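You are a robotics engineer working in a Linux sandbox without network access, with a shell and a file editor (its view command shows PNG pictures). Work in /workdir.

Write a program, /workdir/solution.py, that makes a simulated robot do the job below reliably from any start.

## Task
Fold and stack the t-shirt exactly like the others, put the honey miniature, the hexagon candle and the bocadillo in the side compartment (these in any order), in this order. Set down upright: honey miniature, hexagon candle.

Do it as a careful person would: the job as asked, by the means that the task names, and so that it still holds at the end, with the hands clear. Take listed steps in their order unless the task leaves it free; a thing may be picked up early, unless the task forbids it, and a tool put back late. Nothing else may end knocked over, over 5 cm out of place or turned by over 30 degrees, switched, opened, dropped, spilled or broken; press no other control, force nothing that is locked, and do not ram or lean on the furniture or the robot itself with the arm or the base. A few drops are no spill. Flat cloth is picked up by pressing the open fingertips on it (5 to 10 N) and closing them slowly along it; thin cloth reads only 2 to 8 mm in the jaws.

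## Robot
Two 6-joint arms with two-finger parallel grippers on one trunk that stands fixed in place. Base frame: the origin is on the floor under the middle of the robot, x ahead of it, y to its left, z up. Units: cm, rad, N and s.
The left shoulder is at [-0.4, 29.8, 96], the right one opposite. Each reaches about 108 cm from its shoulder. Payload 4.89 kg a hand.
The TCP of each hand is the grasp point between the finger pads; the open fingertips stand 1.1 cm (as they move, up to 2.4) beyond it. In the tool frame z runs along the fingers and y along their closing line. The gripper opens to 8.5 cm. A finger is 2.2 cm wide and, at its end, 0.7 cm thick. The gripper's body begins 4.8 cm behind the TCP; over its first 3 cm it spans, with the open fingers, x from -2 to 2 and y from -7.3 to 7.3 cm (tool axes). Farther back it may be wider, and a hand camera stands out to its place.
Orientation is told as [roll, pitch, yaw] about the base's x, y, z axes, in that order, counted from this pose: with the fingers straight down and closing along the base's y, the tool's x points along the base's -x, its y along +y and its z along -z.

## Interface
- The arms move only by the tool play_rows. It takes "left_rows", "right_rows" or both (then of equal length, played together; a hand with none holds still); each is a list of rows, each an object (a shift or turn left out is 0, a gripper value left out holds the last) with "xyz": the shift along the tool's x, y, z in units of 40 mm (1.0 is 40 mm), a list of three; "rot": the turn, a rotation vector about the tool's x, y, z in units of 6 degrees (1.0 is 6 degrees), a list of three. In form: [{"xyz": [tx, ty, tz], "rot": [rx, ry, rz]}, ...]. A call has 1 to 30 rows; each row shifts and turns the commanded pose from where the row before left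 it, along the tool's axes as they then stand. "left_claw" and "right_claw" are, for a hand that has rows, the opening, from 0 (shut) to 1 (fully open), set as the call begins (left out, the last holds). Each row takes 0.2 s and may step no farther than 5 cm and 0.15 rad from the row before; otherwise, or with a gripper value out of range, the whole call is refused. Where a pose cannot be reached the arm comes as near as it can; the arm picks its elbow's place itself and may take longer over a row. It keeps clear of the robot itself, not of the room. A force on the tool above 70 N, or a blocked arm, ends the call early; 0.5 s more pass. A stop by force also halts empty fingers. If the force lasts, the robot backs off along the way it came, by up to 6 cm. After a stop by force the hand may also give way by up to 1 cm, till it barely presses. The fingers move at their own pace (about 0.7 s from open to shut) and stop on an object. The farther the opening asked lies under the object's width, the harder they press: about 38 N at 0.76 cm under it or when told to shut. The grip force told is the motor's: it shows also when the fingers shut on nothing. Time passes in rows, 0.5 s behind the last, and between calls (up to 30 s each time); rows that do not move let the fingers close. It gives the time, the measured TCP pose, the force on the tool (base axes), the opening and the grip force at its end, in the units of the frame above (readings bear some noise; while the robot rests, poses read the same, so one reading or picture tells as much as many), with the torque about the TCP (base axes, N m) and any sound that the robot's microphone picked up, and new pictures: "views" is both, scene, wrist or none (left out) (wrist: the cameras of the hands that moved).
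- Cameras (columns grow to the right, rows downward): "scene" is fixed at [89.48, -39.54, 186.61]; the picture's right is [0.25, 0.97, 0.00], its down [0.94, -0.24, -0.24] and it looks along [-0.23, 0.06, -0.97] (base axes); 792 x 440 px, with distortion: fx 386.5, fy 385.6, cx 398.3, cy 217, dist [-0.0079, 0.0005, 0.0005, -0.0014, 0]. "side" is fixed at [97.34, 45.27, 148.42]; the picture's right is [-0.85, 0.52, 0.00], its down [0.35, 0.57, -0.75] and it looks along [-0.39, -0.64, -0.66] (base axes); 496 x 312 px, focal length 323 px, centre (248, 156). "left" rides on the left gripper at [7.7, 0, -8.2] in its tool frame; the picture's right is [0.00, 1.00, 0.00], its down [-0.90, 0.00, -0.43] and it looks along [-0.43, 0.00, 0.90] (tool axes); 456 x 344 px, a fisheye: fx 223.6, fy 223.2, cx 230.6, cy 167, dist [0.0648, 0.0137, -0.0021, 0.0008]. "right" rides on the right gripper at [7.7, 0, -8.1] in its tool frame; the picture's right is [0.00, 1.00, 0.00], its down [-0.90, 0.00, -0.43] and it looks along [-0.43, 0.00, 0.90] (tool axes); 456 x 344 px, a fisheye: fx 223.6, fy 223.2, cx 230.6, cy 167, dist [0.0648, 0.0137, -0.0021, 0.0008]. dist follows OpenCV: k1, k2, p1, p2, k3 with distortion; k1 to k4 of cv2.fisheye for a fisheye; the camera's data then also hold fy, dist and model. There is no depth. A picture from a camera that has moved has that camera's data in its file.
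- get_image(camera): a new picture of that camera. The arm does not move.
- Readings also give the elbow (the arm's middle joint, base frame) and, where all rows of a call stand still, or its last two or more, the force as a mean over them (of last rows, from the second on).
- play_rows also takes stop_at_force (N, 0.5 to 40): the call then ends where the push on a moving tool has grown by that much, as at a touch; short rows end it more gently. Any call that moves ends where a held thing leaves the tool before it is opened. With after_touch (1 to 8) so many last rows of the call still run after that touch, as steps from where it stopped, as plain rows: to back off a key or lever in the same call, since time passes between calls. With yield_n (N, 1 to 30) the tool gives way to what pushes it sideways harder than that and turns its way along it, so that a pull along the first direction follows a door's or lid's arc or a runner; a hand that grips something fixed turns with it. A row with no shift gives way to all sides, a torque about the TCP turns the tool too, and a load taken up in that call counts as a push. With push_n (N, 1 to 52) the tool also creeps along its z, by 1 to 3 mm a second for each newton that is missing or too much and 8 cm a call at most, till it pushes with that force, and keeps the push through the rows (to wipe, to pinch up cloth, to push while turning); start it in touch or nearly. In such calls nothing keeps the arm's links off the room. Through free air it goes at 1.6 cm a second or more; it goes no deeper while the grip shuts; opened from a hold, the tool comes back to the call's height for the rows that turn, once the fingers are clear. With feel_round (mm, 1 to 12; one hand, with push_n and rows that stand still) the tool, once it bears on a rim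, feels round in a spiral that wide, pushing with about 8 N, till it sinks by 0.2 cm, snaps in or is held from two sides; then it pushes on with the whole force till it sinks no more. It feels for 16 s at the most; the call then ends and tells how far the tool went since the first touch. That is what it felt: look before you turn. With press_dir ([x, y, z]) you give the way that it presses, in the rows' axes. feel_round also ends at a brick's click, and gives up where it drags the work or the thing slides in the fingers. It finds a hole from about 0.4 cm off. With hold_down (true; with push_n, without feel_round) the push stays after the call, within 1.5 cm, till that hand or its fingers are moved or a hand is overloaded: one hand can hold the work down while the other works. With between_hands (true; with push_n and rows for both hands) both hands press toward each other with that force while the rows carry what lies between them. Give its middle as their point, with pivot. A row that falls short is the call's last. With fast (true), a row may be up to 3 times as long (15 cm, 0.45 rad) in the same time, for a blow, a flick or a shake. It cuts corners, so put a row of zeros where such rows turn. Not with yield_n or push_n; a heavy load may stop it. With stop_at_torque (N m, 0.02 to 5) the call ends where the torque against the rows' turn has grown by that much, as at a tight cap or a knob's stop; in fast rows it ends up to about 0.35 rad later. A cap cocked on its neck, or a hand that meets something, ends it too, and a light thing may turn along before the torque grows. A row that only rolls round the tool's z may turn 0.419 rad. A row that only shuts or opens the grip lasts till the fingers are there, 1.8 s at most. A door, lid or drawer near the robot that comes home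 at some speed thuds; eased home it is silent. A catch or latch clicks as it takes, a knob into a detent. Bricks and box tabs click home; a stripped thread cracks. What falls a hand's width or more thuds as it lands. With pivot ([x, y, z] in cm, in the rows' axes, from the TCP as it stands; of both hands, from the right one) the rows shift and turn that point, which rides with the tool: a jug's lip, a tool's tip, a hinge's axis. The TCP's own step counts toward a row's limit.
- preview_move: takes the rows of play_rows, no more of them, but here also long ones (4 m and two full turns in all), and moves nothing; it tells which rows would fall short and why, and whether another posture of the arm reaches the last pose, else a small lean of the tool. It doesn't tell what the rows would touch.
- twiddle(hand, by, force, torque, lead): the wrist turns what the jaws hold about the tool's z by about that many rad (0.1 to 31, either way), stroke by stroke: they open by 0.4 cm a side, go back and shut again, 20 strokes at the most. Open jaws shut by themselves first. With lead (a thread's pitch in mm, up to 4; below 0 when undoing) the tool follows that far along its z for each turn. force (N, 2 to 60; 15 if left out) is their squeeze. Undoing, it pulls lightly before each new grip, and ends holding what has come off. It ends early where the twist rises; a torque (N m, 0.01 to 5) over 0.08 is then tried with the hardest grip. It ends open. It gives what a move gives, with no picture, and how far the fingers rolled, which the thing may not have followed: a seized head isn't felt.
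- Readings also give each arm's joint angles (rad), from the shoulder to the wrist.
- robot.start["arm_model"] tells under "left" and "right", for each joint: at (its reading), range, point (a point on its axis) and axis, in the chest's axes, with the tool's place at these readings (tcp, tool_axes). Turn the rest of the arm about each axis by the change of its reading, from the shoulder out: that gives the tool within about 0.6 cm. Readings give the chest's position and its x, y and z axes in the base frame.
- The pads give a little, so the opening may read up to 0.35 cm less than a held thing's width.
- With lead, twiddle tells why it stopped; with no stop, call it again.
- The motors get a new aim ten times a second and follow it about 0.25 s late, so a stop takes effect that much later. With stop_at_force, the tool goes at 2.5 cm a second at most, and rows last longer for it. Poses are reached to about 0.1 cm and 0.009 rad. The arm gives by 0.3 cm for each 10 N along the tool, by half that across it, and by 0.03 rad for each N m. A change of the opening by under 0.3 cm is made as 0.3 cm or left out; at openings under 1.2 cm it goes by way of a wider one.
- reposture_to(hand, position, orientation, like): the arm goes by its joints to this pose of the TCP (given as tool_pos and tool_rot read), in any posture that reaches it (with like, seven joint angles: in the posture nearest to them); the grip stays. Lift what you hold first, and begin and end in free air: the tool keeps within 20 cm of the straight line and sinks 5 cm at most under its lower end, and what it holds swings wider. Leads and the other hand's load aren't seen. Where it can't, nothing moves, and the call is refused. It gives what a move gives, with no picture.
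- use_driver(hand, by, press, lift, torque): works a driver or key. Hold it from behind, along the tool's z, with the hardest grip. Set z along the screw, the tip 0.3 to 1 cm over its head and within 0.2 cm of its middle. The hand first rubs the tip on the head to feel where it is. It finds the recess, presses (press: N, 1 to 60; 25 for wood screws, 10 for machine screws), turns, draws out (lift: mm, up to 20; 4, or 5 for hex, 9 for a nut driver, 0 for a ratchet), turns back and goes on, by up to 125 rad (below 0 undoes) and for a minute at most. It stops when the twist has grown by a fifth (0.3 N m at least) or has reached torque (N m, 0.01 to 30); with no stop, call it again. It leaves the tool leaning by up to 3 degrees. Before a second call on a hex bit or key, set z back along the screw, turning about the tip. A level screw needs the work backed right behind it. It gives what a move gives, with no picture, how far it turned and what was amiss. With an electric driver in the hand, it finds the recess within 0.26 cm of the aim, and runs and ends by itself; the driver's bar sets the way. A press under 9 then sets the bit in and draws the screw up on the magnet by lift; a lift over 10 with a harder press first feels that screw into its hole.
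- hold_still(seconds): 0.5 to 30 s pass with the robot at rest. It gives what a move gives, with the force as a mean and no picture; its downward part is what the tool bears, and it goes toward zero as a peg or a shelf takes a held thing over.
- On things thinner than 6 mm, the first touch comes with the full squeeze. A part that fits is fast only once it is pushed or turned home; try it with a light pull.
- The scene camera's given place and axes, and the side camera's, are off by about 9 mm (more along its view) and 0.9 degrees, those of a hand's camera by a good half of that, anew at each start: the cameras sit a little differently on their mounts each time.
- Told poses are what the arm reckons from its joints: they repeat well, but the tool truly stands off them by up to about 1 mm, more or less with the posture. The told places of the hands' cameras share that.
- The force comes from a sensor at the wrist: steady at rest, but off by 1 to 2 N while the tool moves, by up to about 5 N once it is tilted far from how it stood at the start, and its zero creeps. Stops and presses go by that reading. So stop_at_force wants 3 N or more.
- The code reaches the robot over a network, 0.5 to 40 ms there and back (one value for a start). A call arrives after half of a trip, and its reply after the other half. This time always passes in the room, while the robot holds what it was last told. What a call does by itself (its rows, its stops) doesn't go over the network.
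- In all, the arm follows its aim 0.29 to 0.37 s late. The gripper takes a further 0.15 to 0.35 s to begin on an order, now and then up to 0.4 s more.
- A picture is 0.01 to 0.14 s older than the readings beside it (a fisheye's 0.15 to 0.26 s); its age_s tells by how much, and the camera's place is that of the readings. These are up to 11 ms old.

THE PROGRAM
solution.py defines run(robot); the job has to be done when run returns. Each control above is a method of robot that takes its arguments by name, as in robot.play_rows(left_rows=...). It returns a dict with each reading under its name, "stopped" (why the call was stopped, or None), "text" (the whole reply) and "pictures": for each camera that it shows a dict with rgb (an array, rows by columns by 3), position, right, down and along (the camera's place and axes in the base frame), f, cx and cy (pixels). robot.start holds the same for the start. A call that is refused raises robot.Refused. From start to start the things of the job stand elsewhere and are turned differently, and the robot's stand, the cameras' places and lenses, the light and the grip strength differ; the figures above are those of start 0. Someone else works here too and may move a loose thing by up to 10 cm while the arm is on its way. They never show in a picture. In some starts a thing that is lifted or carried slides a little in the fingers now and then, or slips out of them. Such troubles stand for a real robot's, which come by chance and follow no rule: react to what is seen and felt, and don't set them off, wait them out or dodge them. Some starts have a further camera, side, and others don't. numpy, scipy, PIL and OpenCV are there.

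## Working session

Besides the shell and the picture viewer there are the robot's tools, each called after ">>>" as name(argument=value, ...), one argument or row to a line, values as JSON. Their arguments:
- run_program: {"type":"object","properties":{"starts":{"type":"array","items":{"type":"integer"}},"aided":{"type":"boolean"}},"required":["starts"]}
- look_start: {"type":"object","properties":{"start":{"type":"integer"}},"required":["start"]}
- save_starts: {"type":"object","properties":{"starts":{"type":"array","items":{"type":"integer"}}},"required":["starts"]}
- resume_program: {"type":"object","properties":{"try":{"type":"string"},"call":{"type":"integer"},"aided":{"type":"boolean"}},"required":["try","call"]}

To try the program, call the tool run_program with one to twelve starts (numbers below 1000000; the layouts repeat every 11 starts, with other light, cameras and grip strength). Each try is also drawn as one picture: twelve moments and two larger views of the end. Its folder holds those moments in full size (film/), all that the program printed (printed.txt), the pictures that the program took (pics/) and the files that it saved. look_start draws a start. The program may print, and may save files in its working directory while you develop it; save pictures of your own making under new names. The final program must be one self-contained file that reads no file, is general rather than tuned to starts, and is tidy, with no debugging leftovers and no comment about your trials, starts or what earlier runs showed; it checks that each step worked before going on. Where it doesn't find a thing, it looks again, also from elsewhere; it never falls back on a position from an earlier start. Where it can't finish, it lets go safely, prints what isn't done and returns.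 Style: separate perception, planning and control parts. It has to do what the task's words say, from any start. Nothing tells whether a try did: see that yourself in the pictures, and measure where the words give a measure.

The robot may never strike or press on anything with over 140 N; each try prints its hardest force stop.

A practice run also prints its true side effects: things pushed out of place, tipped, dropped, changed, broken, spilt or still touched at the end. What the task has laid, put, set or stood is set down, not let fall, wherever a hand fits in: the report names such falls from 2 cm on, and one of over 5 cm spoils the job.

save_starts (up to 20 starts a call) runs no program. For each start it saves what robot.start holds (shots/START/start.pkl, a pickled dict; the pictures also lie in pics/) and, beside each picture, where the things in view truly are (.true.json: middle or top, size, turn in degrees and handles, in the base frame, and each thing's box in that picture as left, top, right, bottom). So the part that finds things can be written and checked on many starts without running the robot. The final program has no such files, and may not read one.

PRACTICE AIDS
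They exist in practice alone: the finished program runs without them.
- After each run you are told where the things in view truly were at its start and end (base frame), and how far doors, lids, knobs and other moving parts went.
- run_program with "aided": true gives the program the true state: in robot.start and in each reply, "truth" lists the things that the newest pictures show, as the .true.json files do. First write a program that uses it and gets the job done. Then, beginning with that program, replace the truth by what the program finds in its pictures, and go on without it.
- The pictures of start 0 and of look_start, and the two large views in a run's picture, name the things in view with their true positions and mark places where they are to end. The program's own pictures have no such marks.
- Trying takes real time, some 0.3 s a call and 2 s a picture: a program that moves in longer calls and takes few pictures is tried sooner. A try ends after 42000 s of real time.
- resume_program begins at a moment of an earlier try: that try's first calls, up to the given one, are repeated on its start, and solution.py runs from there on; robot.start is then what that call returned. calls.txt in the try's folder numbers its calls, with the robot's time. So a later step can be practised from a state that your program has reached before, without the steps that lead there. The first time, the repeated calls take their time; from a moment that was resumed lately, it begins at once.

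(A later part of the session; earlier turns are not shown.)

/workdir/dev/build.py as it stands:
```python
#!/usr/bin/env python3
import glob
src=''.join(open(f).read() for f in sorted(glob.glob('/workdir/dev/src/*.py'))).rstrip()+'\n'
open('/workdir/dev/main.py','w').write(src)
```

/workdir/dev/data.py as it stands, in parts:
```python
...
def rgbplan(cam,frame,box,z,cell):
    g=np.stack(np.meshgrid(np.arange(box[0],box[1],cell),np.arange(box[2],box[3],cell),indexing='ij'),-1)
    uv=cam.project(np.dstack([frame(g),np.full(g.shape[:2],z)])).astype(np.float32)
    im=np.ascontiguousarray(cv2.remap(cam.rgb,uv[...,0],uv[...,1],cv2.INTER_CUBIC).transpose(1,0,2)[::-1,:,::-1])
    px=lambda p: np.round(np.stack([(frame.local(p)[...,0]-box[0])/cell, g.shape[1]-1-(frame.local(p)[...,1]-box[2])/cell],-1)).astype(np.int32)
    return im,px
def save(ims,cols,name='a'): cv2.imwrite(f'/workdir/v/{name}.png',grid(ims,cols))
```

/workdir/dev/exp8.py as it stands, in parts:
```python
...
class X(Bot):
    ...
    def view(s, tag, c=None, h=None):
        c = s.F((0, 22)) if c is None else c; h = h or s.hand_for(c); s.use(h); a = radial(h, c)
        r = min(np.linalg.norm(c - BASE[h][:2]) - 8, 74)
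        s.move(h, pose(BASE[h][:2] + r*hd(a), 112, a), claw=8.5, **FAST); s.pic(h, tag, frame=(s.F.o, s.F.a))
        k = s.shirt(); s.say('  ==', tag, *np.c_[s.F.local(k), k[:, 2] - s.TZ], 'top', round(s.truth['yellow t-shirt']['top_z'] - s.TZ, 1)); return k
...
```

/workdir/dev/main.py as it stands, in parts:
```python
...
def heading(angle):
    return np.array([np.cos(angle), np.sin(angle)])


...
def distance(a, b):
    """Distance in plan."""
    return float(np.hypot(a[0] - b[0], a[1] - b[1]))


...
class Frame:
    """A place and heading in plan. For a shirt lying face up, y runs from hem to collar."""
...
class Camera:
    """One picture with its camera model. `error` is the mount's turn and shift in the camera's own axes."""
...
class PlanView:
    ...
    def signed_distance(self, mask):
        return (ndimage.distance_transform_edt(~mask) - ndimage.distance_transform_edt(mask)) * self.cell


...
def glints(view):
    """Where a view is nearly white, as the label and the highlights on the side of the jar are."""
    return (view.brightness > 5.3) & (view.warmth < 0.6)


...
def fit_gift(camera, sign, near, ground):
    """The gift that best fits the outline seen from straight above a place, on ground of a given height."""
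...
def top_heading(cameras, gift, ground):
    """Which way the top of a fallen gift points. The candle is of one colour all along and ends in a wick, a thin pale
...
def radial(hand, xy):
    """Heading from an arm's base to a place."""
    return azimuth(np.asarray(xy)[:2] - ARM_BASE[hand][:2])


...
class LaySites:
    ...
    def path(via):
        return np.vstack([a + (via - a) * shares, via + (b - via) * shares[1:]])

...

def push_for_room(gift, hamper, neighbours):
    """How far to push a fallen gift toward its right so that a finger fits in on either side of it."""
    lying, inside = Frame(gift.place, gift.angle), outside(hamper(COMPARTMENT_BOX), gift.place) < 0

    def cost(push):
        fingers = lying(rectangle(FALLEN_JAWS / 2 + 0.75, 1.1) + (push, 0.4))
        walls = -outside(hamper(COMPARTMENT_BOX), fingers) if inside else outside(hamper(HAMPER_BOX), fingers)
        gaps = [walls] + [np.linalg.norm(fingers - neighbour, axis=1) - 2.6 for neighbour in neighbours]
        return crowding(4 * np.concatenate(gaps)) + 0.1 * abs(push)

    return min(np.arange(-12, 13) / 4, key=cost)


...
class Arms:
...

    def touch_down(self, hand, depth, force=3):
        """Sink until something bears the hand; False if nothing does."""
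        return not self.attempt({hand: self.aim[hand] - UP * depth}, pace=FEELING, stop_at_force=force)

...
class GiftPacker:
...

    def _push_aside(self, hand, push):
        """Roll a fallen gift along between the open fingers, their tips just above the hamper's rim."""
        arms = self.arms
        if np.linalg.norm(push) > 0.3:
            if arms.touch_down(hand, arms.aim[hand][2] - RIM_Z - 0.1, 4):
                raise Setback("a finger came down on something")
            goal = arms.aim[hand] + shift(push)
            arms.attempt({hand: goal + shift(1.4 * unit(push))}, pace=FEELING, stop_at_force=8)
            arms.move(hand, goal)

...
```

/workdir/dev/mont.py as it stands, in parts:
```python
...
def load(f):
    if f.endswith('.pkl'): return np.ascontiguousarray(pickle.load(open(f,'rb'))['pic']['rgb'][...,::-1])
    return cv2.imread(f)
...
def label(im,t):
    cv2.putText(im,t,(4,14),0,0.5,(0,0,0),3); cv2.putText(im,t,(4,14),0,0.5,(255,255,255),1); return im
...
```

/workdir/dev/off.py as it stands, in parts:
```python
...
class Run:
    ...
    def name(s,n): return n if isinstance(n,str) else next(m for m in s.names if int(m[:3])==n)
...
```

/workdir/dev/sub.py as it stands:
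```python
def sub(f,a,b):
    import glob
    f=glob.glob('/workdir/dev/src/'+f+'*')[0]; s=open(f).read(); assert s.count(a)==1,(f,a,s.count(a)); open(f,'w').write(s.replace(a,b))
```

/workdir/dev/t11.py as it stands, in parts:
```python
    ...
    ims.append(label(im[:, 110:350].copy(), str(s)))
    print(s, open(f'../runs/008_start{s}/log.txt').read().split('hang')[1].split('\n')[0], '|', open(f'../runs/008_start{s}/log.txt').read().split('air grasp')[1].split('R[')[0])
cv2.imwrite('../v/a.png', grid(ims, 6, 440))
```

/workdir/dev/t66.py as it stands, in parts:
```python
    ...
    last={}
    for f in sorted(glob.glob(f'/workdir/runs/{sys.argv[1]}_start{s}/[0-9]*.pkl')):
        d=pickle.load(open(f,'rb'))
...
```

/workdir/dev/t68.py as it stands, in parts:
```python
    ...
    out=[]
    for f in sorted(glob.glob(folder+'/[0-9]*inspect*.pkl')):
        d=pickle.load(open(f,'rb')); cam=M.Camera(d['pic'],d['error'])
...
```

View /workdir/v/a.png

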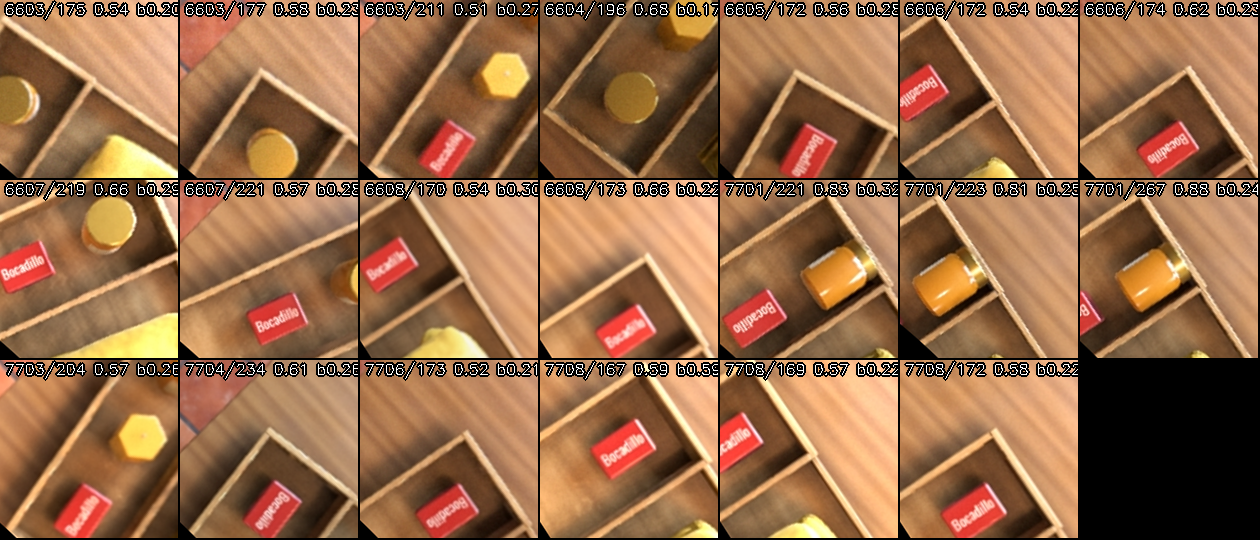

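```bash
cd /workdir/dev; python - <<'E'
from sub import sub
sub('55','''def glints(view):
    """Where a view is nearly white, as the label and the highlights on the side of the jar are."""
    return (view.brightness > 5.3) & (view.warmth < 0.6)
''','''def glints(view, mask):
    """Nearly white places close by a mask, as the label and the highlights on the side of the jar are."""
    return (view.brightness > 5.3) & (view.warmth < 0.6) & (view.signed_distance(mask) < 1.3)
''')
sub('55','mask | glints(view) & (view.signed_distance(mask) < 1.3), 0.5)','mask | glints(view, mask), 0.5)')
sub('55','0.3 * glints(view))','0.3 * glints(view, view.yellowness > 0.3))')
E
python build.py; cat > t102.py <<'E'
from off import *
import sys
if sys.argv[1]=='junk':
    for l in open('/tmp/a.txt'):
        w=l.split()
        if len(w)!=4 or not w[0].endswith('json') or float(w[3])<.45 or ('7701' in w[0] and int(w[0].split('/')[-1][:3])>270): continue
        f='/workdir/runs/'+w[0]; p=json.load(open(f)); p['rgb']=np.array(Image.open(f[:-4]+'png').convert('RGB')); c=Camera(p)
        near=c.position[:2]+3*heading(radial('right',c.position[:2])); g=fit_gift(c,1,near,75.2); print(w[0][9:22],w[3],g.kind.fallen,round(g.score,2),end=' | ')
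else:
    cases=pickle.load(open('/tmp/lying.pkl','rb')); neg={16,18,19,20,21,23,24,25,31,33,34,38,39,40,44,45,46,47,48,49,50,51,52,53,54,55,56}; S=[]
    for n,(key,pics,(place,ang,sc),k,g) in enumerate(cases):
        cams=[Camera(*x) for x in pics]; b=max((fit_gift(c,1,np.array(key[2])+(.8,.6),g) for c in cams),key=lambda x:x.score); a=top_heading(cams,b,g)
        ok=np.cos(a-ang)*(-1 if n in neg else 1); S.append((b.score,distance(b.place,np.array(key[2]))))
        if ok<.98 or not b.kind.fallen or b.score<.66: print(n,key[1],b.kind.name[:3],b.kind.fallen,round(b.score,2),round(ok,2))
    print(np.percentile(S,(0,10,50,90,100),axis=0))
E
python t102.py junk > /tmp/c.txt & python t102.py lie; wait; cat /tmp/c.txt
```

```text
6 hex hex True 1.0 -1.0
19 hon hon True 0.62 0.99
33 hon hon True 0.64 1.0
[[0.62 0.04]
 [0.71 0.07]
 [0.91 0.16]
 [1.03 0.31]
 [1.11 0.73]]
6603/pics/175 0.54 True 0.29 | 6603/pics/177 0.58 True 0.32 | 6603/pics/211 0.51 True 0.52 | 6604/pics/166 0.46 True 0.31 | 6604/pics/196 0.68 False 0.68 | 6605/pics/167 0.47 True 0.28 | 6605/pics/170 0.47 True 0.29 | 6605/pics/172 0.56 True 0.25 | 6606/pics/172 0.54 True 0.26 | 6606/pics/174 0.62 True 0.29 | 6607/pics/219 0.66 False 0.66 | 6607/pics/221 0.57 True 0.24 | 6608/pics/170 0.54 True 0.28 | 6608/pics/173 0.66 True 0.26 | 7701/pics/221 0.83 True 0.83 | 7701/pics/223 0.81 True 0.81 | 7701/pics/225 0.48 True 0.38 | 7701/pics/267 0.88 True 0.88 | 7703/pics/204 0.57 True 0.57 | 7704/pics/232 0.47 True 0.28 | 7704/pics/234 0.61 True 0.27 | 7706/pics/171 0.49 True 0.25 | 7706/pics/173 0.52 True 0.26 | 7707/pics/239 0.47 True 0.25 | 7708/pics/167 0.59 True 0.31 | 7708/pics/169 0.57 True 0.33 | 7708/pics/172 0.58 True 0.25 | 
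```

```bash
cd /workdir/dev; python - <<'E'
from sub import sub
sub('90','(0.57 if best.kind.fallen','(0.6 if best.kind.fallen')
E
python build.py; timeout 500 python dry.py fallen 44 45 134 47 2>&1 | tail; cat stub.py; cp stub.py ../solution.py
```

```text
/workdir/dev/dry.py:11: UserWarning: Gimbal lock detected. Setting third angle to zero since it is not possible to uniquely determine all angles.
  out=old(**kw)
Done.
layout 0 clock 290 calls 221
Done.
layout 1 clock 290 calls 221
Done.
layout 2 clock 299 calls 223
Done.
layout 3 clock 258 calls 200
import sys, os, re
sys.path.insert(0, '/workdir/dev')
def run(robot):
    import harness
    m = re.search(r'start(\d+)', os.getcwd())
    harness.run(robot, int(m.group(1)) if m else 0)
```

>>> run_program(
  starts=[2312,2313,2314,2315,2316,2317,2318,2319,2320,2321,2322,2323],
  aided=true,
)

```text
start 2312: the program ran to its end; ended at 518 s after 321 calls; force stops 0; side effects: none; picture: runs/034_start2312/film.png
truly, at the start (base frame, cm): yellow t-shirt middle [77.2, -4.7, 77.7], its own corners (two of the hem, then the upper outer ends) [[80.7, -4.3, 74.7], [77.5, -3.0, 74.6], [71.2, 3.8, 74.6], [79.7, -14.6, 75.0]], the middle of its top edge [73.0, -6.9, 74.7], 19% lying open; honey miniature middle [73.7, 45.1, 78.1], turned 86.0 degrees; side compartment top [97.6, 70.1, 75.1], turned 86.0 degrees; hexagon candle middle [74.2, 52.4, 77.8], turned 86.0 degrees; bocadillo middle [74.7, 60.3, 76.6], turned 86.0 degrees; gift board middle [74.2, 52.9, 74.9], turned 86.0 degrees
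truly, at the end (base frame, cm): yellow t-shirt middle [74.0, -6.4, 77.5], its own corners (two of the hem, then the upper outer ends) [[77.2, -3.1, 74.7], [72.8, -4.1, 74.6], [63.9, -2.7, 74.6], [80.4, -14.6, 74.9]], the middle of its top edge [72.1, -9.9, 74.7], 20% lying open; honey miniature middle [105.6, 69.2, 77.9], turned 93.0 degrees; side compartment top [97.6, 70.0, 75.1], turned 86.0 degrees; hexagon candle middle [89.1, 70.6, 77.6], turned 119.0 degrees; bocadillo middle [97.3, 70.0, 76.4], turned -4.0 degrees
Setback with a gift: it does not stand in the compartment
Setback with a gift: it does not stand in the compartment
Setback with a gift: a finger came down on something
Setback with a gift: a finger came down on something
Setback with a gift: a finger came down on something
Setback with a gift: a finger came down on something
Done.

start 2313: the program ran to its end; ended at 595 s after 426 calls; force stops 0; side effects: none; picture: runs/034_start2313/film.png
truly, at the start (base frame, cm): yellow t-shirt middle [82.4, -68.9, 77.7], its own corners (two of the hem, then the upper outer ends) [[84.9, -66.4, 74.7], [81.6, -67.3, 74.6], [72.4, -65.7, 74.6], [90.3, -75.2, 75.0]], the middle of its top edge [80.4, -73.2, 74.7], 19% lying open; honey miniature middle [43.4, -29.7, 78.1], turned -45.0 degrees; side compartment top [46.5, 2.8, 75.1], turned 145.0 degrees; hexagon candle middle [48.6, -34.9, 77.8], turned -45.0 degrees; bocadillo middle [54.2, -40.4, 76.6], turned -45.0 degrees; folded yellow t-shirt middle [61.0, -7.1, 78.2], turned 146.0 degrees; folded yellow t-shirt middle [61.2, -7.8, 76.1], turned 145.0 degrees; gift hamper middle [57.0, -4.4, 76.3], turned 145.0 degrees; gift board middle [49.0, -35.2, 74.9], turned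 -45.0 degrees
truly, at the end (base frame, cm): yellow t-shirt middle [82.4, -68.9, 77.7], its own corners (two of the hem, then the upper outer ends) [[84.9, -66.4, 74.7], [81.6, -67.3, 74.6], [72.4, -65.7, 74.6], [90.3, -75.2, 75.0]], the middle of its top edge [80.4, -73.2, 74.7], 19% lying open; honey miniature middle [48.9, 12.8, 77.2], turned 145.0 degrees; side compartment top [43.4, 4.6, 75.1], turned 150.0 degrees; hexagon candle middle [40.1, -0.8, 77.6], turned 60.0 degrees; bocadillo middle [44.7, 12.6, 76.8], turned 57.0 degrees
Setback with a gift: it does not stand in the compartment
Setback with a gift: it is not where it was seen
Setback with a gift: it is not where it was seen
Setback with a gift: a finger came down on something
Setback with a gift: a finger came down on something
Setback with a gift: a finger came down on something
Setback with a gift: a finger came down on something
Setback with a gift: a finger came down on something
Setback with a gift: a finger came down on something
Setback with a gift: a finger came down on something
Setback with a gift: a finger came down on something
Setback with a gift: a finger came down on something
Setback with a gift: a finger came down on something
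Setback with a gift: a finger came down on something
Not done: put the honey miniature in the side compartment

start 2314: the program ran to its end; ended at 232 s after 151 calls; force stops 0; side effects: none; picture: runs/034_start2314/film.png
truly, at the start (base frame, cm): yellow t-shirt middle [90.0, -82.6, 77.7], its own corners (two of the hem, then the upper outer ends) [[92.7, -80.4, 74.7], [89.2, -81.1, 74.6], [80.2, -78.8, 74.6], [97.3, -89.6, 75.0]], the middle of its top edge [87.6, -86.8, 74.7], 19% lying open; honey miniature middle [51.3, -40.7, 78.1], turned 156.0 degrees; side compartment top [44.4, -5.0, 75.1], turned 142.0 degrees; hexagon candle middle [44.6, -37.7, 77.8], turned 156.0 degrees; bocadillo middle [37.4, -34.5, 76.6], turned 156.0 degrees; gift board middle [44.2, -37.5, 74.9], turned 156.0 degrees; folded yellow t-shirt middle [58.4, -15.7, 78.2], turned 143.0 degrees; gift hamper middle [54.5, -12.8, 76.3], turned 142.0 degrees; folded yellow t-shirt middle [58.5, -16.5, 76.1], turned 142.0 degrees
truly, at the end (base frame, cm): yellow t-shirt middle [90.0, -82.6, 77.7], its own corners (two of the hem, then the upper outer ends) [[92.7, -80.4, 74.7], [89.2, -81.1, 74.6], [80.2, -78.8, 74.6], [97.3, -89.6, 75.0]], the middle of its top edge [87.6, -86.8, 74.7], 19% lying open; honey miniature middle [39.2, -11.6, 77.9], turned 147.0 degrees; side compartment top [44.4, -5.0, 75.1], turned 142.0 degrees; hexagon candle middle [44.3, -5.0, 77.6], turned 172.0 degrees; bocadillo middle [49.4, 1.4, 76.4], turned -128.0 degrees
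Setback with a gift: it does not stand in the compartment
Done.

start 2315: the program ran to its end; ended at 238 s after 147 calls; force stops 0; side effects: none; picture: runs/034_start2315/film.png
truly, at the start (base frame, cm): yellow t-shirt middle [91.8, -69.5, 77.7], its own corners (two of the hem, then the upper outer ends) [[94.5, -67.2, 74.7], [91.0, -67.9, 74.6], [82.0, -65.8, 74.6], [99.3, -76.2, 75.0]], the middle of its top edge [89.6, -73.7, 74.7], 19% lying open; honey miniature middle [49.8, -36.1, 78.1], turned 140.0 degrees; side compartment top [47.2, -3.6, 75.1], turned 150.0 degrees; hexagon candle middle [44.2, -31.5, 77.8], turned 140.0 degrees; bocadillo middle [38.1, -26.4, 76.6], turned 140.0 degrees; folded yellow t-shirt middle [62.5, -12.3, 78.2], turned 150.0 degrees; gift hamper middle [58.3, -10.0, 76.3], turned 150.0 degrees; folded yellow t-shirt middle [62.6, -12.9, 76.1], turned 150.0 degrees; gift board middle [43.8, -31.2, 74.9], turned 140.0 degrees
truly, at the end (base frame, cm): yellow t-shirt middle [91.8, -69.5, 77.7], its own corners (two of the hem, then the upper outer ends) [[94.5, -67.2, 74.7], [91.0, -67.9, 74.6], [82.0, -65.8, 74.6], [99.3, -76.2, 75.0]], the middle of its top edge [89.6, -73.7, 74.7], 19% lying open; honey miniature middle [43.0, -11.2, 77.9], turned 138.0 degrees; side compartment top [47.2, -3.6, 75.1], turned 150.0 degrees; hexagon candle middle [47.1, -3.7, 77.6], turned 120.0 degrees; bocadillo middle [51.3, 3.4, 76.4], turned -120.0 degrees
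Setback with a gift: it does not stand in the compartment
Done.

start 2316: the program ran to its end; ended at 316 s after 189 calls; force stops 0; side effects: none; picture: runs/034_start2316/film.png
truly, at the start (base frame, cm): yellow t-shirt middle [95.2, -59.1, 77.7], its own corners (two of the hem, then the upper outer ends) [[98.2, -57.3, 74.7], [94.7, -57.5, 74.6], [86.1, -54.0, 74.6], [101.6, -67.0, 75.0]], the middle of its top edge [92.4, -62.9, 74.7], 19% lying open; honey miniature middle [54.6, -25.8, 78.1], turned 144.0 degrees; side compartment top [54.7, 8.9, 75.1], turned 125.0 degrees; hexagon candle middle [48.7, -21.5, 77.8], turned 144.0 degrees; bocadillo middle [42.4, -16.8, 76.6], turned 144.0 degrees; folded yellow t-shirt middle [64.8, -5.5, 78.2], turned 125.0 degrees; gift hamper middle [62.0, -1.6, 76.3], turned 125.0 degrees; folded yellow t-shirt middle [64.2, -5.2, 76.1], turned 124.0 degrees; gift board middle [48.3, -21.2, 74.9], turned 144.0 degrees
truly, at the end (base frame, cm): yellow t-shirt middle [95.2, -59.1, 77.7], its own corners (two of the hem, then the upper outer ends) [[98.2, -57.3, 74.7], [94.7, -57.5, 74.6], [86.1, -54.0, 74.6], [101.6, -67.0, 75.0]], the middle of its top edge [92.4, -62.9, 74.7], 19% lying open; honey miniature middle [47.5, 3.9, 77.9], turned -137.0 degrees; side compartment top [54.8, 8.9, 75.1], turned 125.0 degrees; hexagon candle middle [56.1, 10.0, 77.6], turned -145.0 degrees; bocadillo middle [61.2, 13.4, 76.4], turned -146.0 degrees
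Setback with a gift: it does not stand in the compartment
Setback with a gift: it does not stand in the compartment
Done.

start 2317: the program ran to its end; ended at 537 s after 344 calls; force stops 0; side effects: none; picture: runs/034_start2317/film.png
truly, at the start (base frame, cm): yellow t-shirt middle [91.1, -76.5, 77.7], its own corners (two of the hem, then the upper outer ends) [[93.5, -74.0, 74.7], [90.2, -75.1, 74.6], [81.0, -74.0, 74.6], [99.3, -82.4, 75.0]], the middle of its top edge [89.4, -81.0, 74.7], 19% lying open; honey miniature middle [43.2, -30.6, 78.1], turned -46.0 degrees; side compartment top [60.2, -2.5, 75.1], turned 113.0 degrees; hexagon candle middle [48.3, -35.8, 77.8], turned -46.0 degrees; bocadillo middle [53.8, -41.4, 76.6], turned -46.0 degrees; gift board middle [48.6, -36.2, 74.9], turned -46.0 degrees; folded yellow t-shirt middle [67.1, -18.8, 78.2], turned 113.0 degrees; gift hamper middle [65.2, -14.4, 76.3], turned 113.0 degrees; folded yellow t-shirt middle [67.1, -19.0, 76.1], turned 112.0 degrees
truly, at the end (base frame, cm): yellow t-shirt middle [91.1, -76.5, 77.7], its own corners (two of the hem, then the upper outer ends) [[93.5, -74.0, 74.7], [90.2, -75.1, 74.6], [81.0, -74.0, 74.6], [99.3, -82.4, 75.0]], the middle of its top edge [89.4, -81.0, 74.7], 19% lying open; honey miniature middle [67.8, 1.3, 77.9], turned 102.0 degrees; side compartment top [60.3, -2.5, 75.1], turned 113.0 degrees; hexagon candle middle [56.7, -4.2, 77.6], turned 22.0 degrees; bocadillo middle [60.5, 0.4, 76.4], turned 23.0 degrees
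Setback with a gift: it does not stand in the compartment
Setback with a gift: a finger came down on something
Setback with a gift: it does not stand in the compartment
Setback with a gift: a finger came down on something
Setback with a gift: it is not where it was seen
Setback with a gift: a finger came down on something
Setback with a gift: a finger came down on something
Done.

start 2318: the program ran to its end; ended at 239 s after 148 calls; force stops 0; side effects: none; picture: runs/034_start2318/film.png
truly, at the start (base frame, cm): yellow t-shirt middle [88.8, -81.0, 77.7], its own corners (two of the hem, then the upper outer ends) [[89.8, -77.6, 74.7], [87.3, -80.1, 74.6], [78.6, -83.4, 74.6], [98.8, -82.4, 75.0]], the middle of its top edge [89.3, -85.7, 74.7], 19% lying open; honey miniature middle [38.6, -35.9, 78.1], turned 117.0 degrees; side compartment top [56.9, -7.0, 75.1], turned 124.0 degrees; hexagon candle middle [35.3, -29.4, 77.8], turned 117.0 degrees; bocadillo middle [31.7, -22.3, 76.6], turned 117.0 degrees; gift hamper middle [64.0, -17.7, 76.3], turned 124.0 degrees; folded yellow t-shirt middle [66.7, -21.7, 78.2], turned 124.0 degrees; folded yellow t-shirt middle [66.1, -21.4, 76.1], turned 123.0 degrees; gift board middle [35.1, -28.9, 74.9], turned 117.0 degrees
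truly, at the end (base frame, cm): yellow t-shirt middle [88.8, -81.0, 77.7], its own corners (two of the hem, then the upper outer ends) [[89.8, -77.6, 74.7], [87.3, -80.1, 74.6], [78.6, -83.4, 74.6], [98.8, -82.4, 75.0]], the middle of its top edge [89.3, -85.7, 74.7], 19% lying open; honey miniature middle [56.6, -7.1, 77.9], turned 103.0 degrees; side compartment top [56.9, -7.1, 75.1], turned 124.0 degrees; hexagon candle middle [49.9, -11.8, 77.6], turned -86.0 degrees; bocadillo middle [63.5, -2.7, 76.4], turned 34.0 degrees
Setback with a gift: it does not stand in the compartment
Done.

start 2319: the program ran to its end; ended at 364 s after 209 calls; force stops 0; side effects: none; picture: runs/034_start2319/film.png
truly, at the start (base frame, cm): yellow t-shirt middle [86.4, -62.8, 77.7], its own corners (two of the hem, then the upper outer ends) [[89.0, -60.5, 74.7], [85.6, -61.2, 74.6], [76.5, -59.2, 74.6], [93.9, -69.5, 75.0]], the middle of its top edge [84.2, -67.0, 74.7], 20% lying open; honey miniature middle [59.5, -38.9, 78.1], turned 135.0 degrees; side compartment top [52.8, -1.6, 75.1], turned 141.0 degrees; hexagon candle middle [54.3, -33.8, 77.8], turned 135.0 degrees; bocadillo middle [48.7, -28.2, 76.6], turned 135.0 degrees; gift hamper middle [62.7, -9.7, 76.3], turned 141.0 degrees; folded yellow t-shirt middle [66.5, -12.7, 78.2], turned 141.0 degrees; folded yellow t-shirt middle [66.5, -13.4, 76.1], turned 140.0 degrees; gift board middle [54.0, -33.4, 74.9], turned 135.0 degrees
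truly, at the end (base frame, cm): yellow t-shirt middle [86.4, -62.8, 77.7], its own corners (two of the hem, then the upper outer ends) [[89.0, -60.5, 74.7], [85.6, -61.2, 74.6], [76.5, -59.2, 74.6], [93.9, -69.5, 75.0]], the middle of its top edge [84.2, -67.0, 74.7], 20% lying open; honey miniature middle [52.9, -1.8, 77.9], turned 94.0 degrees; side compartment top [52.8, -1.6, 75.1], turned 142.0 degrees; hexagon candle middle [47.7, -8.2, 77.6], turned -9.0 degrees; bocadillo middle [57.6, 4.4, 76.4], turned -127.0 degrees
Setback with a gift: it does not stand in the compartment
Setback with a gift: stopped in row 7 (right hand): the held thing left the tool; the commanded pose is now the measured one
Done.

start 2320: the program ran to its end; ended at 391 s after 242 calls; force stops 0; side effects: none; picture: runs/034_start2320/film.png
truly, at the start (base frame, cm): yellow t-shirt middle [96.4, -67.8, 77.7], its own corners (two of the hem, then the upper outer ends) [[99.4, -66.0, 74.7], [95.9, -66.2, 74.6], [87.3, -62.8, 74.6], [102.9, -75.6, 75.0]], the middle of its top edge [93.6, -71.6, 74.7], 20% lying open; honey miniature middle [45.2, -28.2, 78.1], turned -14.0 degrees; side compartment top [66.3, 3.9, 75.1], turned 129.0 degrees; hexagon candle middle [52.3, -29.9, 77.8], turned -14.0 degrees; bocadillo middle [60.0, -31.8, 76.6], turned -14.0 degrees; gift board middle [52.8, -30.1, 74.9], turned -14.0 degrees; gift hamper middle [74.3, -6.1, 76.3], turned 129.0 degrees; folded yellow t-shirt middle [77.4, -9.9, 78.2], turned 129.0 degrees; folded yellow t-shirt middle [76.8, -9.7, 76.1], turned 128.0 degrees
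truly, at the end (base frame, cm): yellow t-shirt middle [96.4, -67.8, 77.7], its own corners (two of the hem, then the upper outer ends) [[99.4, -66.0, 74.7], [95.9, -66.2, 74.6], [87.3, -62.8, 74.6], [102.9, -75.6, 75.0]], the middle of its top edge [93.6, -71.6, 74.7], 20% lying open; honey miniature middle [59.6, -1.6, 77.9], turned 119.0 degrees; side compartment top [66.4, 3.8, 75.1], turned 128.0 degrees; hexagon candle middle [73.1, 8.9, 77.6], turned 98.0 degrees; bocadillo middle [64.7, 2.3, 76.4], turned 38.0 degrees
Setback with a gift: it does not stand in the compartment
Setback with a gift: it does not stand in the compartment
Setback with a gift: the jaws closed on nothing
Done.

start 2321: the program ran to its end; ended at 674 s after 464 calls; force stops 0; side effects: none; picture: runs/034_start2321/film.png
truly, at the start (base frame, cm): yellow t-shirt middle [86.6, -64.5, 77.7], its own corners (two of the hem, then the upper outer ends) [[89.2, -62.2, 74.7], [85.8, -63.0, 74.6], [76.7, -61.2, 74.6], [94.3, -71.0, 75.0]], the middle of its top edge [84.5, -68.8, 74.7], 20% lying open; honey miniature middle [53.6, -21.0, 78.1], turned -67.0 degrees; side compartment top [58.3, 8.3, 75.1], turned 142.0 degrees; hexagon candle middle [56.5, -27.7, 77.8], turned -67.0 degrees; bocadillo middle [59.6, -34.9, 76.6], turned -67.0 degrees; folded yellow t-shirt middle [72.1, -2.6, 78.2], turned 142.0 degrees; gift hamper middle [68.3, 0.4, 76.3], turned 142.0 degrees; gift board middle [56.7, -28.1, 74.9], turned -67.0 degrees; folded yellow t-shirt middle [72.2, -3.3, 76.1], turned 141.0 degrees
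truly, at the end (base frame, cm): yellow t-shirt middle [86.6, -64.5, 77.7], its own corners (two of the hem, then the upper outer ends) [[89.2, -62.2, 74.7], [85.8, -63.0, 74.6], [76.7, -61.2, 74.6], [94.3, -71.0, 75.0]], the middle of its top edge [84.5, -68.8, 74.7], 20% lying open; honey miniature middle [63.5, 17.6, 77.2], turned 156.0 degrees; side compartment top [57.6, 9.1, 75.1], turned 149.0 degrees; hexagon candle middle [55.1, 5.4, 77.6], turned 60.0 degrees; bocadillo middle [58.5, 16.3, 76.4], turned 59.0 degrees
Setback with a gift: it does not stand in the compartment
Setback with a gift: it is not where it was seen
Setback with a gift: it is not where it was seen
Setback with a gift: a finger came down on something
Setback with a gift: a finger came down on something
Setback with a gift: a finger came down on something
Setback with a gift: a finger came down on something
Setback with a gift: a finger came down on something
Setback with a gift: it is not where it was seen
Setback with a gift: a finger came down on something
Setback with a gift: it is not where it was seen
Setback with a gift: a finger came down on something
Setback with a gift: a finger came down on something
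Setback with a gift: a finger came down on something
Not done: put the honey miniature in the side compartment

start 2322: the program ran to its end; ended at 372 s after 223 calls; force stops 0; side effects: none; picture: runs/034_start2322/film.png
truly, at the start (base frame, cm): yellow t-shirt middle [95.1, -68.1, 77.7], its own corners (two of the hem, then the upper outer ends) [[97.3, -65.3, 74.7], [94.1, -66.7, 74.6], [84.8, -66.6, 74.6], [103.9, -73.1, 75.0]], the middle of its top edge [93.8, -72.7, 74.7], 19% lying open; honey miniature middle [57.5, -40.2, 78.1], turned 137.0 degrees; side compartment top [54.6, 1.3, 75.1], turned 120.0 degrees; hexagon candle middle [52.1, -35.3, 77.8], turned 137.0 degrees; bocadillo middle [46.3, -29.9, 76.6], turned 137.0 degrees; folded yellow t-shirt middle [63.5, -13.9, 78.2], turned 121.0 degrees; gift hamper middle [61.1, -9.7, 76.3], turned 120.0 degrees; folded yellow t-shirt middle [63.1, -13.7, 76.1], turned 120.0 degrees; gift board middle [51.8, -34.9, 74.9], turned 137.0 degrees
truly, at the end (base frame, cm): yellow t-shirt middle [95.1, -68.1, 77.7], its own corners (two of the hem, then the upper outer ends) [[97.3, -65.3, 74.7], [94.1, -66.7, 74.6], [84.8, -66.6, 74.6], [103.9, -73.1, 75.0]], the middle of its top edge [93.8, -72.7, 74.7], 19% lying open; honey miniature middle [54.7, 1.5, 77.9], turned -119.0 degrees; side compartment top [54.7, 1.6, 75.1], turned 121.0 degrees; hexagon candle middle [47.3, -3.0, 77.6], turned -89.0 degrees; bocadillo middle [61.3, 5.8, 76.4], turned -147.0 degrees
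Setback with a gift: it does not stand in the compartment
Setback with a gift: it does not stand in the compartment
Done.

start 2323: the program ran to its end; ended at 589 s after 378 calls; force stops 0; side effects: none; picture: runs/034_start2323/film.png
truly, at the start (base frame, cm): yellow t-shirt middle [77.2, -4.7, 77.7], its own corners (two of the hem, then the upper outer ends) [[80.7, -4.3, 74.7], [77.5, -3.0, 74.6], [71.2, 3.8, 74.6], [79.7, -14.6, 75.0]], the middle of its top edge [73.0, -6.9, 74.7], 19% lying open; honey miniature middle [73.7, 45.1, 78.1], turned 86.0 degrees; side compartment top [97.6, 70.1, 75.1], turned 86.0 degrees; hexagon candle middle [74.2, 52.4, 77.8], turned 86.0 degrees; bocadillo middle [74.7, 60.3, 76.6], turned 86.0 degrees; gift board middle [74.2, 52.9, 74.9], turned 86.0 degrees
truly, at the end (base frame, cm): yellow t-shirt middle [74.3, -6.0, 77.5], its own corners (two of the hem, then the upper outer ends) [[77.7, -3.1, 74.7], [73.6, -3.5, 74.6], [63.0, -3.0, 74.6], [80.2, -14.6, 74.9]], the middle of its top edge [72.4, -9.2, 74.7], 20% lying open; honey miniature middle [88.4, 70.5, 77.9], turned 113.0 degrees; side compartment top [97.3, 69.9, 75.1], turned 86.0 degrees; hexagon candle middle [104.1, 67.7, 77.6], turned -11.0 degrees; bocadillo middle [96.8, 70.4, 76.4], turned -1.0 degrees
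Setback with a gift: it does not stand in the compartment
Setback with a gift: a finger came down on something
Setback with a gift: it is not where it was seen
Setback with a gift: a finger came down on something
Setback with a gift: a finger came down on something
Setback with a gift: a finger came down on something
Setback with a gift: a finger came down on something
Setback with a gift: a finger came down on something
Setback with a gift: a finger came down on something
Setback with a gift: a finger came down on something
Done.
```

```bash
cd /workdir/dev; cat > t103.py <<'E'
from main import *; from data import *
import sys
ims=[]
for s in sys.argv[2:]:
    d=f'/workdir/runs/{sys.argv[1]}_start{s}'; last=None
    L=[l for l in open(d+'/log.txt') if 'push_for_room' in l or 'touch' in l and ('push_aside' in l or 'touch_down' in l) or 'SETBACK' in l or '> _stand_up' in l or '> _carry' in l]
    print(s); print(''.join(re.sub(r'L\[.*?w[\d.]+ ','',l)[:170].rstrip()+'\n' for l in L if 'SETBACK' in l or 'push_for' in l)[:1900])
    fs=sorted(glob.glob(d+'/[0-9]*inspect*.pkl')); n=0
    for f in fs:
        x=pickle.load(open(f,'rb')); c=Camera(x['pic'],x['error'])
        ts=[t for t in x['truth'] or [] if t['name'] in ('honey miniature','hexagon candle') and 20<t['tilt']<160 and distance(t['centre'],c.position)<4]
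        if not ts: continue
        t=ts[0]
        if last is not None and distance(last,t['centre'])<.5: continue
        last=t['centre']; F=Frame(t['centre'],Frame(*x['pile']).angle); im,px=rgbplan(c,F,(-8,8,-8,8),77.8,.085); ims.append(label(im,f"{s[2:]} {os.path.basename(f)[:3]} {t['centre'][2]}"))
save(ims,8)
E
python t103.py 034 2313 2321 2312 2317 2323
```

```text
2313
#157 [229s r753]    push_for_room 3 cpu0.0
#161 [237s r786] < SETBACK _stand_up a finger came down on something R[49.43  8.05 80.46] F[-0.9 -1.5 -0.6] w6.03
#186 [268s r878]    push_for_room 1.5 cpu0.0
#190 [275s r905] < SETBACK _stand_up a finger came down on something R[49.16  9.36 80.48] F[-0.7 -1.2 -1. ] w6.03
#211 [302s r984]    push_for_room 2 cpu0.0
#215 [310s r1018] < SETBACK _stand_up a finger came down on something R[48.93  9.61 80.47] F[-0.7 -0.9  0. ] w6.03
#236 [337s r1100]    push_for_room 2 cpu0.0
#240 [344s r1136] < SETBACK _stand_up a finger came down on something R[48.69 10.   80.45] F[-0.6 -0.7 -0.8] w6.03
#261 [371s r1213]    push_for_room 2 cpu0.0
#265 [379s r1237] < SETBACK _stand_up a finger came down on something R[48.47 10.27 80.46] F[-0.8 -0.6 -1.5] w6.03
#288 [407s r1318]    push_for_room 2 cpu0.0
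#292 [415s r1344] < SETBACK _stand_up a finger came down on something R[48.39 10.74 80.5 ] F[-1.4 -1.1  0. ] w6.07
#313 [442s r1427]    push_for_room 2 cpu0.0
#317 [450s r1467] < SETBACK _stand_up a finger came down on something R[48.19 11.1  80.45] F[-1.7 -1.2  0.7] w6.07
#338 [476s r1559]    push_for_room 2 cpu0.0
#342 [483s r1594] < SETBACK _stand_up a finger came down on something R[47.94 11.41 80.57] F[-0.9 -0.9 -0.5] w6.03
#363 [510s r1667]    push_for_room 1.75 cpu0.0
#367 [518s r1694] < SETBACK _stand_up a finger came down on something R[47.62 12.07 80.48] F[-1.5 -0.4 -1.7] w6.03
#390 [546s r1776]    push_for_room 2 cpu0.0
#394 [554s r1800] < SETBACK _stand_up a finger came down on something R[47.44 12.14 80.56] F[-1.7 -0.4 -1.1] w6.03
#417 [582s r1891]    push_for_room 2 cpu0.0
#421 [590s r1917] < SETBACK _stand_up a finger came down on something R[47.31 12.38 80.58] F[-1.2 -0.6  0. ] w6.03

2321
#182 [270s r912]    push_for_room 3 cpu0.0
#186 [279s r939] < SETBACK _stand_up a finger came down on something R[58.72 21.43 79.85] F[0.7 1.2 0.6] w6.05
#207 [307s r1021]    push_for_room 2 cpu0.0
#211 [315s r1049] < SETBACK _stand_up a finger came down on something R[58.5  22.78 80.31] F[ 0.7 -0.1 -0.1] w6.05
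#236 [346s r1144]    push_for_room 2.25 cpu0.0
#240 [354s r1175] < SETBACK _stand_up a finger came down on something R[58.19 23.51 80.52] F[0.8 0.8 0.6] w6.05
#261 [382s r1257]    push_for_room -2 cpu0.0
#265 [391s r1286] < SETBACK _stand_up a finger came down on something R[60.11 25.03 79.29] F[-1.   0.3  0.5] w6.05
#286 [420s r1362]    push_for_room 1.75 cpu0.0
#290 [428s r1384] < SETBACK _stand_up a finger came down on something R[57.44 23.98 79.83] F[1.  1.1 0.3] w6.05
#331 [480s r1561]    push_for_room 1.75 cpu0.0
#335 [488s r1592] < SETBACK _stand_up a finger came down on something R[56.6  24.85 79.85] F[0.5 0.4 0.2] w6.05
#376 [539s r1740]    push_for_room 1 cpu0.0
#380 [547s r1763] < SETBACK _stand_up a finger came down on something R[57.68 26.49 79.17] F[ 0.9  1.3 -0.3] w5.99
#401 [574s r1841]    push_for_room 1.75 cpu0.0
#405 [582s r1871] < SETBACK _stand_up a finger came down on something R[55.9  25.76 79.82] F[1.1 0.6 1.5] w6.05
#426 [608s r1954]    push_for_room 1.5 cpu0.0
#430 [616s r1978] < SETBACK _stand_up a finger came down on something R[55.42 26.78 79.88] F[1.6 1.2 0.3] w6.05

2312
#112 [177s r759]    push_for_room -0.5 cpu0.0
#183 [305s r1129]    push_for_room 1 cpu0.0
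#187 [312s r1153] < SETBACK _stand_up a finger came down on something R[ 35.05 -62.01 114.43] F[-0.5 -0.3  0.1] w8.52
#208 [339s r1240]    push_for_room 0.75 cpu0.0
#212 [346s r1266] < SETBACK _stand_up a finger came down on something R[ 35.06 -62.01 114.43] F[-0.2  0.2  0.3] w8.52
#233 [374s r1341]    push_for_room 0.75 cpu0.0
#237 [381s r1365] < SETBACK _stand_up a finger came down on something R[ 35.05 -62.01 114.43] F[-0.2  0.   0.4] w8.52
#258 [408s r1459]    push_for_room 0.75 cpu0.0
#262 [416s r1486] < SETBACK _stand_up a finger came down on something R[ 35.05 -62.   114.43] F[-0.2  0.   0.1] w8.52
#283 [442s r1594]    push_for_room 0.5 cpu0.0

2317
#106 [159s r563]    push_for_room 0.25 cpu0.0
#107 [163s r571] < SETBACK _stand_up a finger came down on something R[60.92 15.98 79.33] F[-0.9  1.2  1.4] w6.01
#164 [242s r785]    push_for_room -2.25 cpu0.0
#168 [250s r813] < SETBACK _stand_up a finger came down on something R[47.59 10.91 80.5 ] F[-0.2  1.6  1.7] w6.04
#230 [333s r1048]    push_for_room 0 cpu0.0
#244 [365s r1150]    push_for_room 3 cpu0.0
#248 [374s r1174] < SETBACK _stand_up a finger came down on something R[51.95 12.08 79.3 ] F[0.1 1.5 2. ] w6.04
#282 [428s r1328]    push_for_room 2.75 cpu0.0
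#286 [437s r1350] < SETBACK _stand_up a finger came down on something R[52.33 14.12 80.26] F[-0.5  1.5  2.2] w6.01
#307 [464s r1434]    push_for_room -1.75 cpu0.0

2323
#101 [157s r695]    push_for_room 1.75 cpu0.0
#105 [164s r714] < SETBACK _stand_up a finger came down on something R[ 34.99 -62.   114.46] F[-0.4 -0.3 -0.4] w8.53
#165 [257s r989]    push_for_room 1.75 cpu0.0
#169 [265s r1010] < SETBACK _stand_up a finger came down on something R[ 34.99 -62.   114.46] F[0.  0.2 0.3] w8.53
#190 [294s r1092]    push_for_room 1.5 cpu0.0
#194 [301s r1118] < SETBACK _stand_up a finger came down on something R[ 34.98 -62.01 114.46] F[-0.6 -0.1  0.4] w8.53
#215 [330s r1208]    push_for_room 1.5 cpu0.0
#219 [337s r1229] < SETBACK _stand_up a finger came down on something R[ 34.96 -62.01 114.47] F[-0.2 -0.1  0.3] w8.53
#240 [366s r1308]    push_for_room 1.5 cpu0.0
#244 [374s r1327] < SETBACK _stand_up a finger came down on something R[ 34.96 -62.01 114.47] F[-0.7 -0.2  0. ] w8.53
#265 [403s r1406]    push_for_room 1.5 cpu0.0
#269 [411s r1426] < SETBACK _stand_up a finger came down on something R[ 34.94 -62.01 114.47] F[-0.6  0.3 -0.3] w8.53
#290 [440s r1528]    push_for_room 1.5 cpu0.0
#294 [447s r1556] < SETBACK _stand_up a finger came down on something R[ 34.93 -62.   114.44] F[-0.6 -0.2  0.3] w8.53
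#315 [476s r1652]    push_for_room 1.5 cpu0.0
#319 [484s r1679] < SETBACK _stand_up a finger came down on something R[ 34.92 -62.01 114.44] F[-0.4 -0.1  0.3] w8.53
#340 [512s r1761]    push_for_room 1 cpu0.0
```

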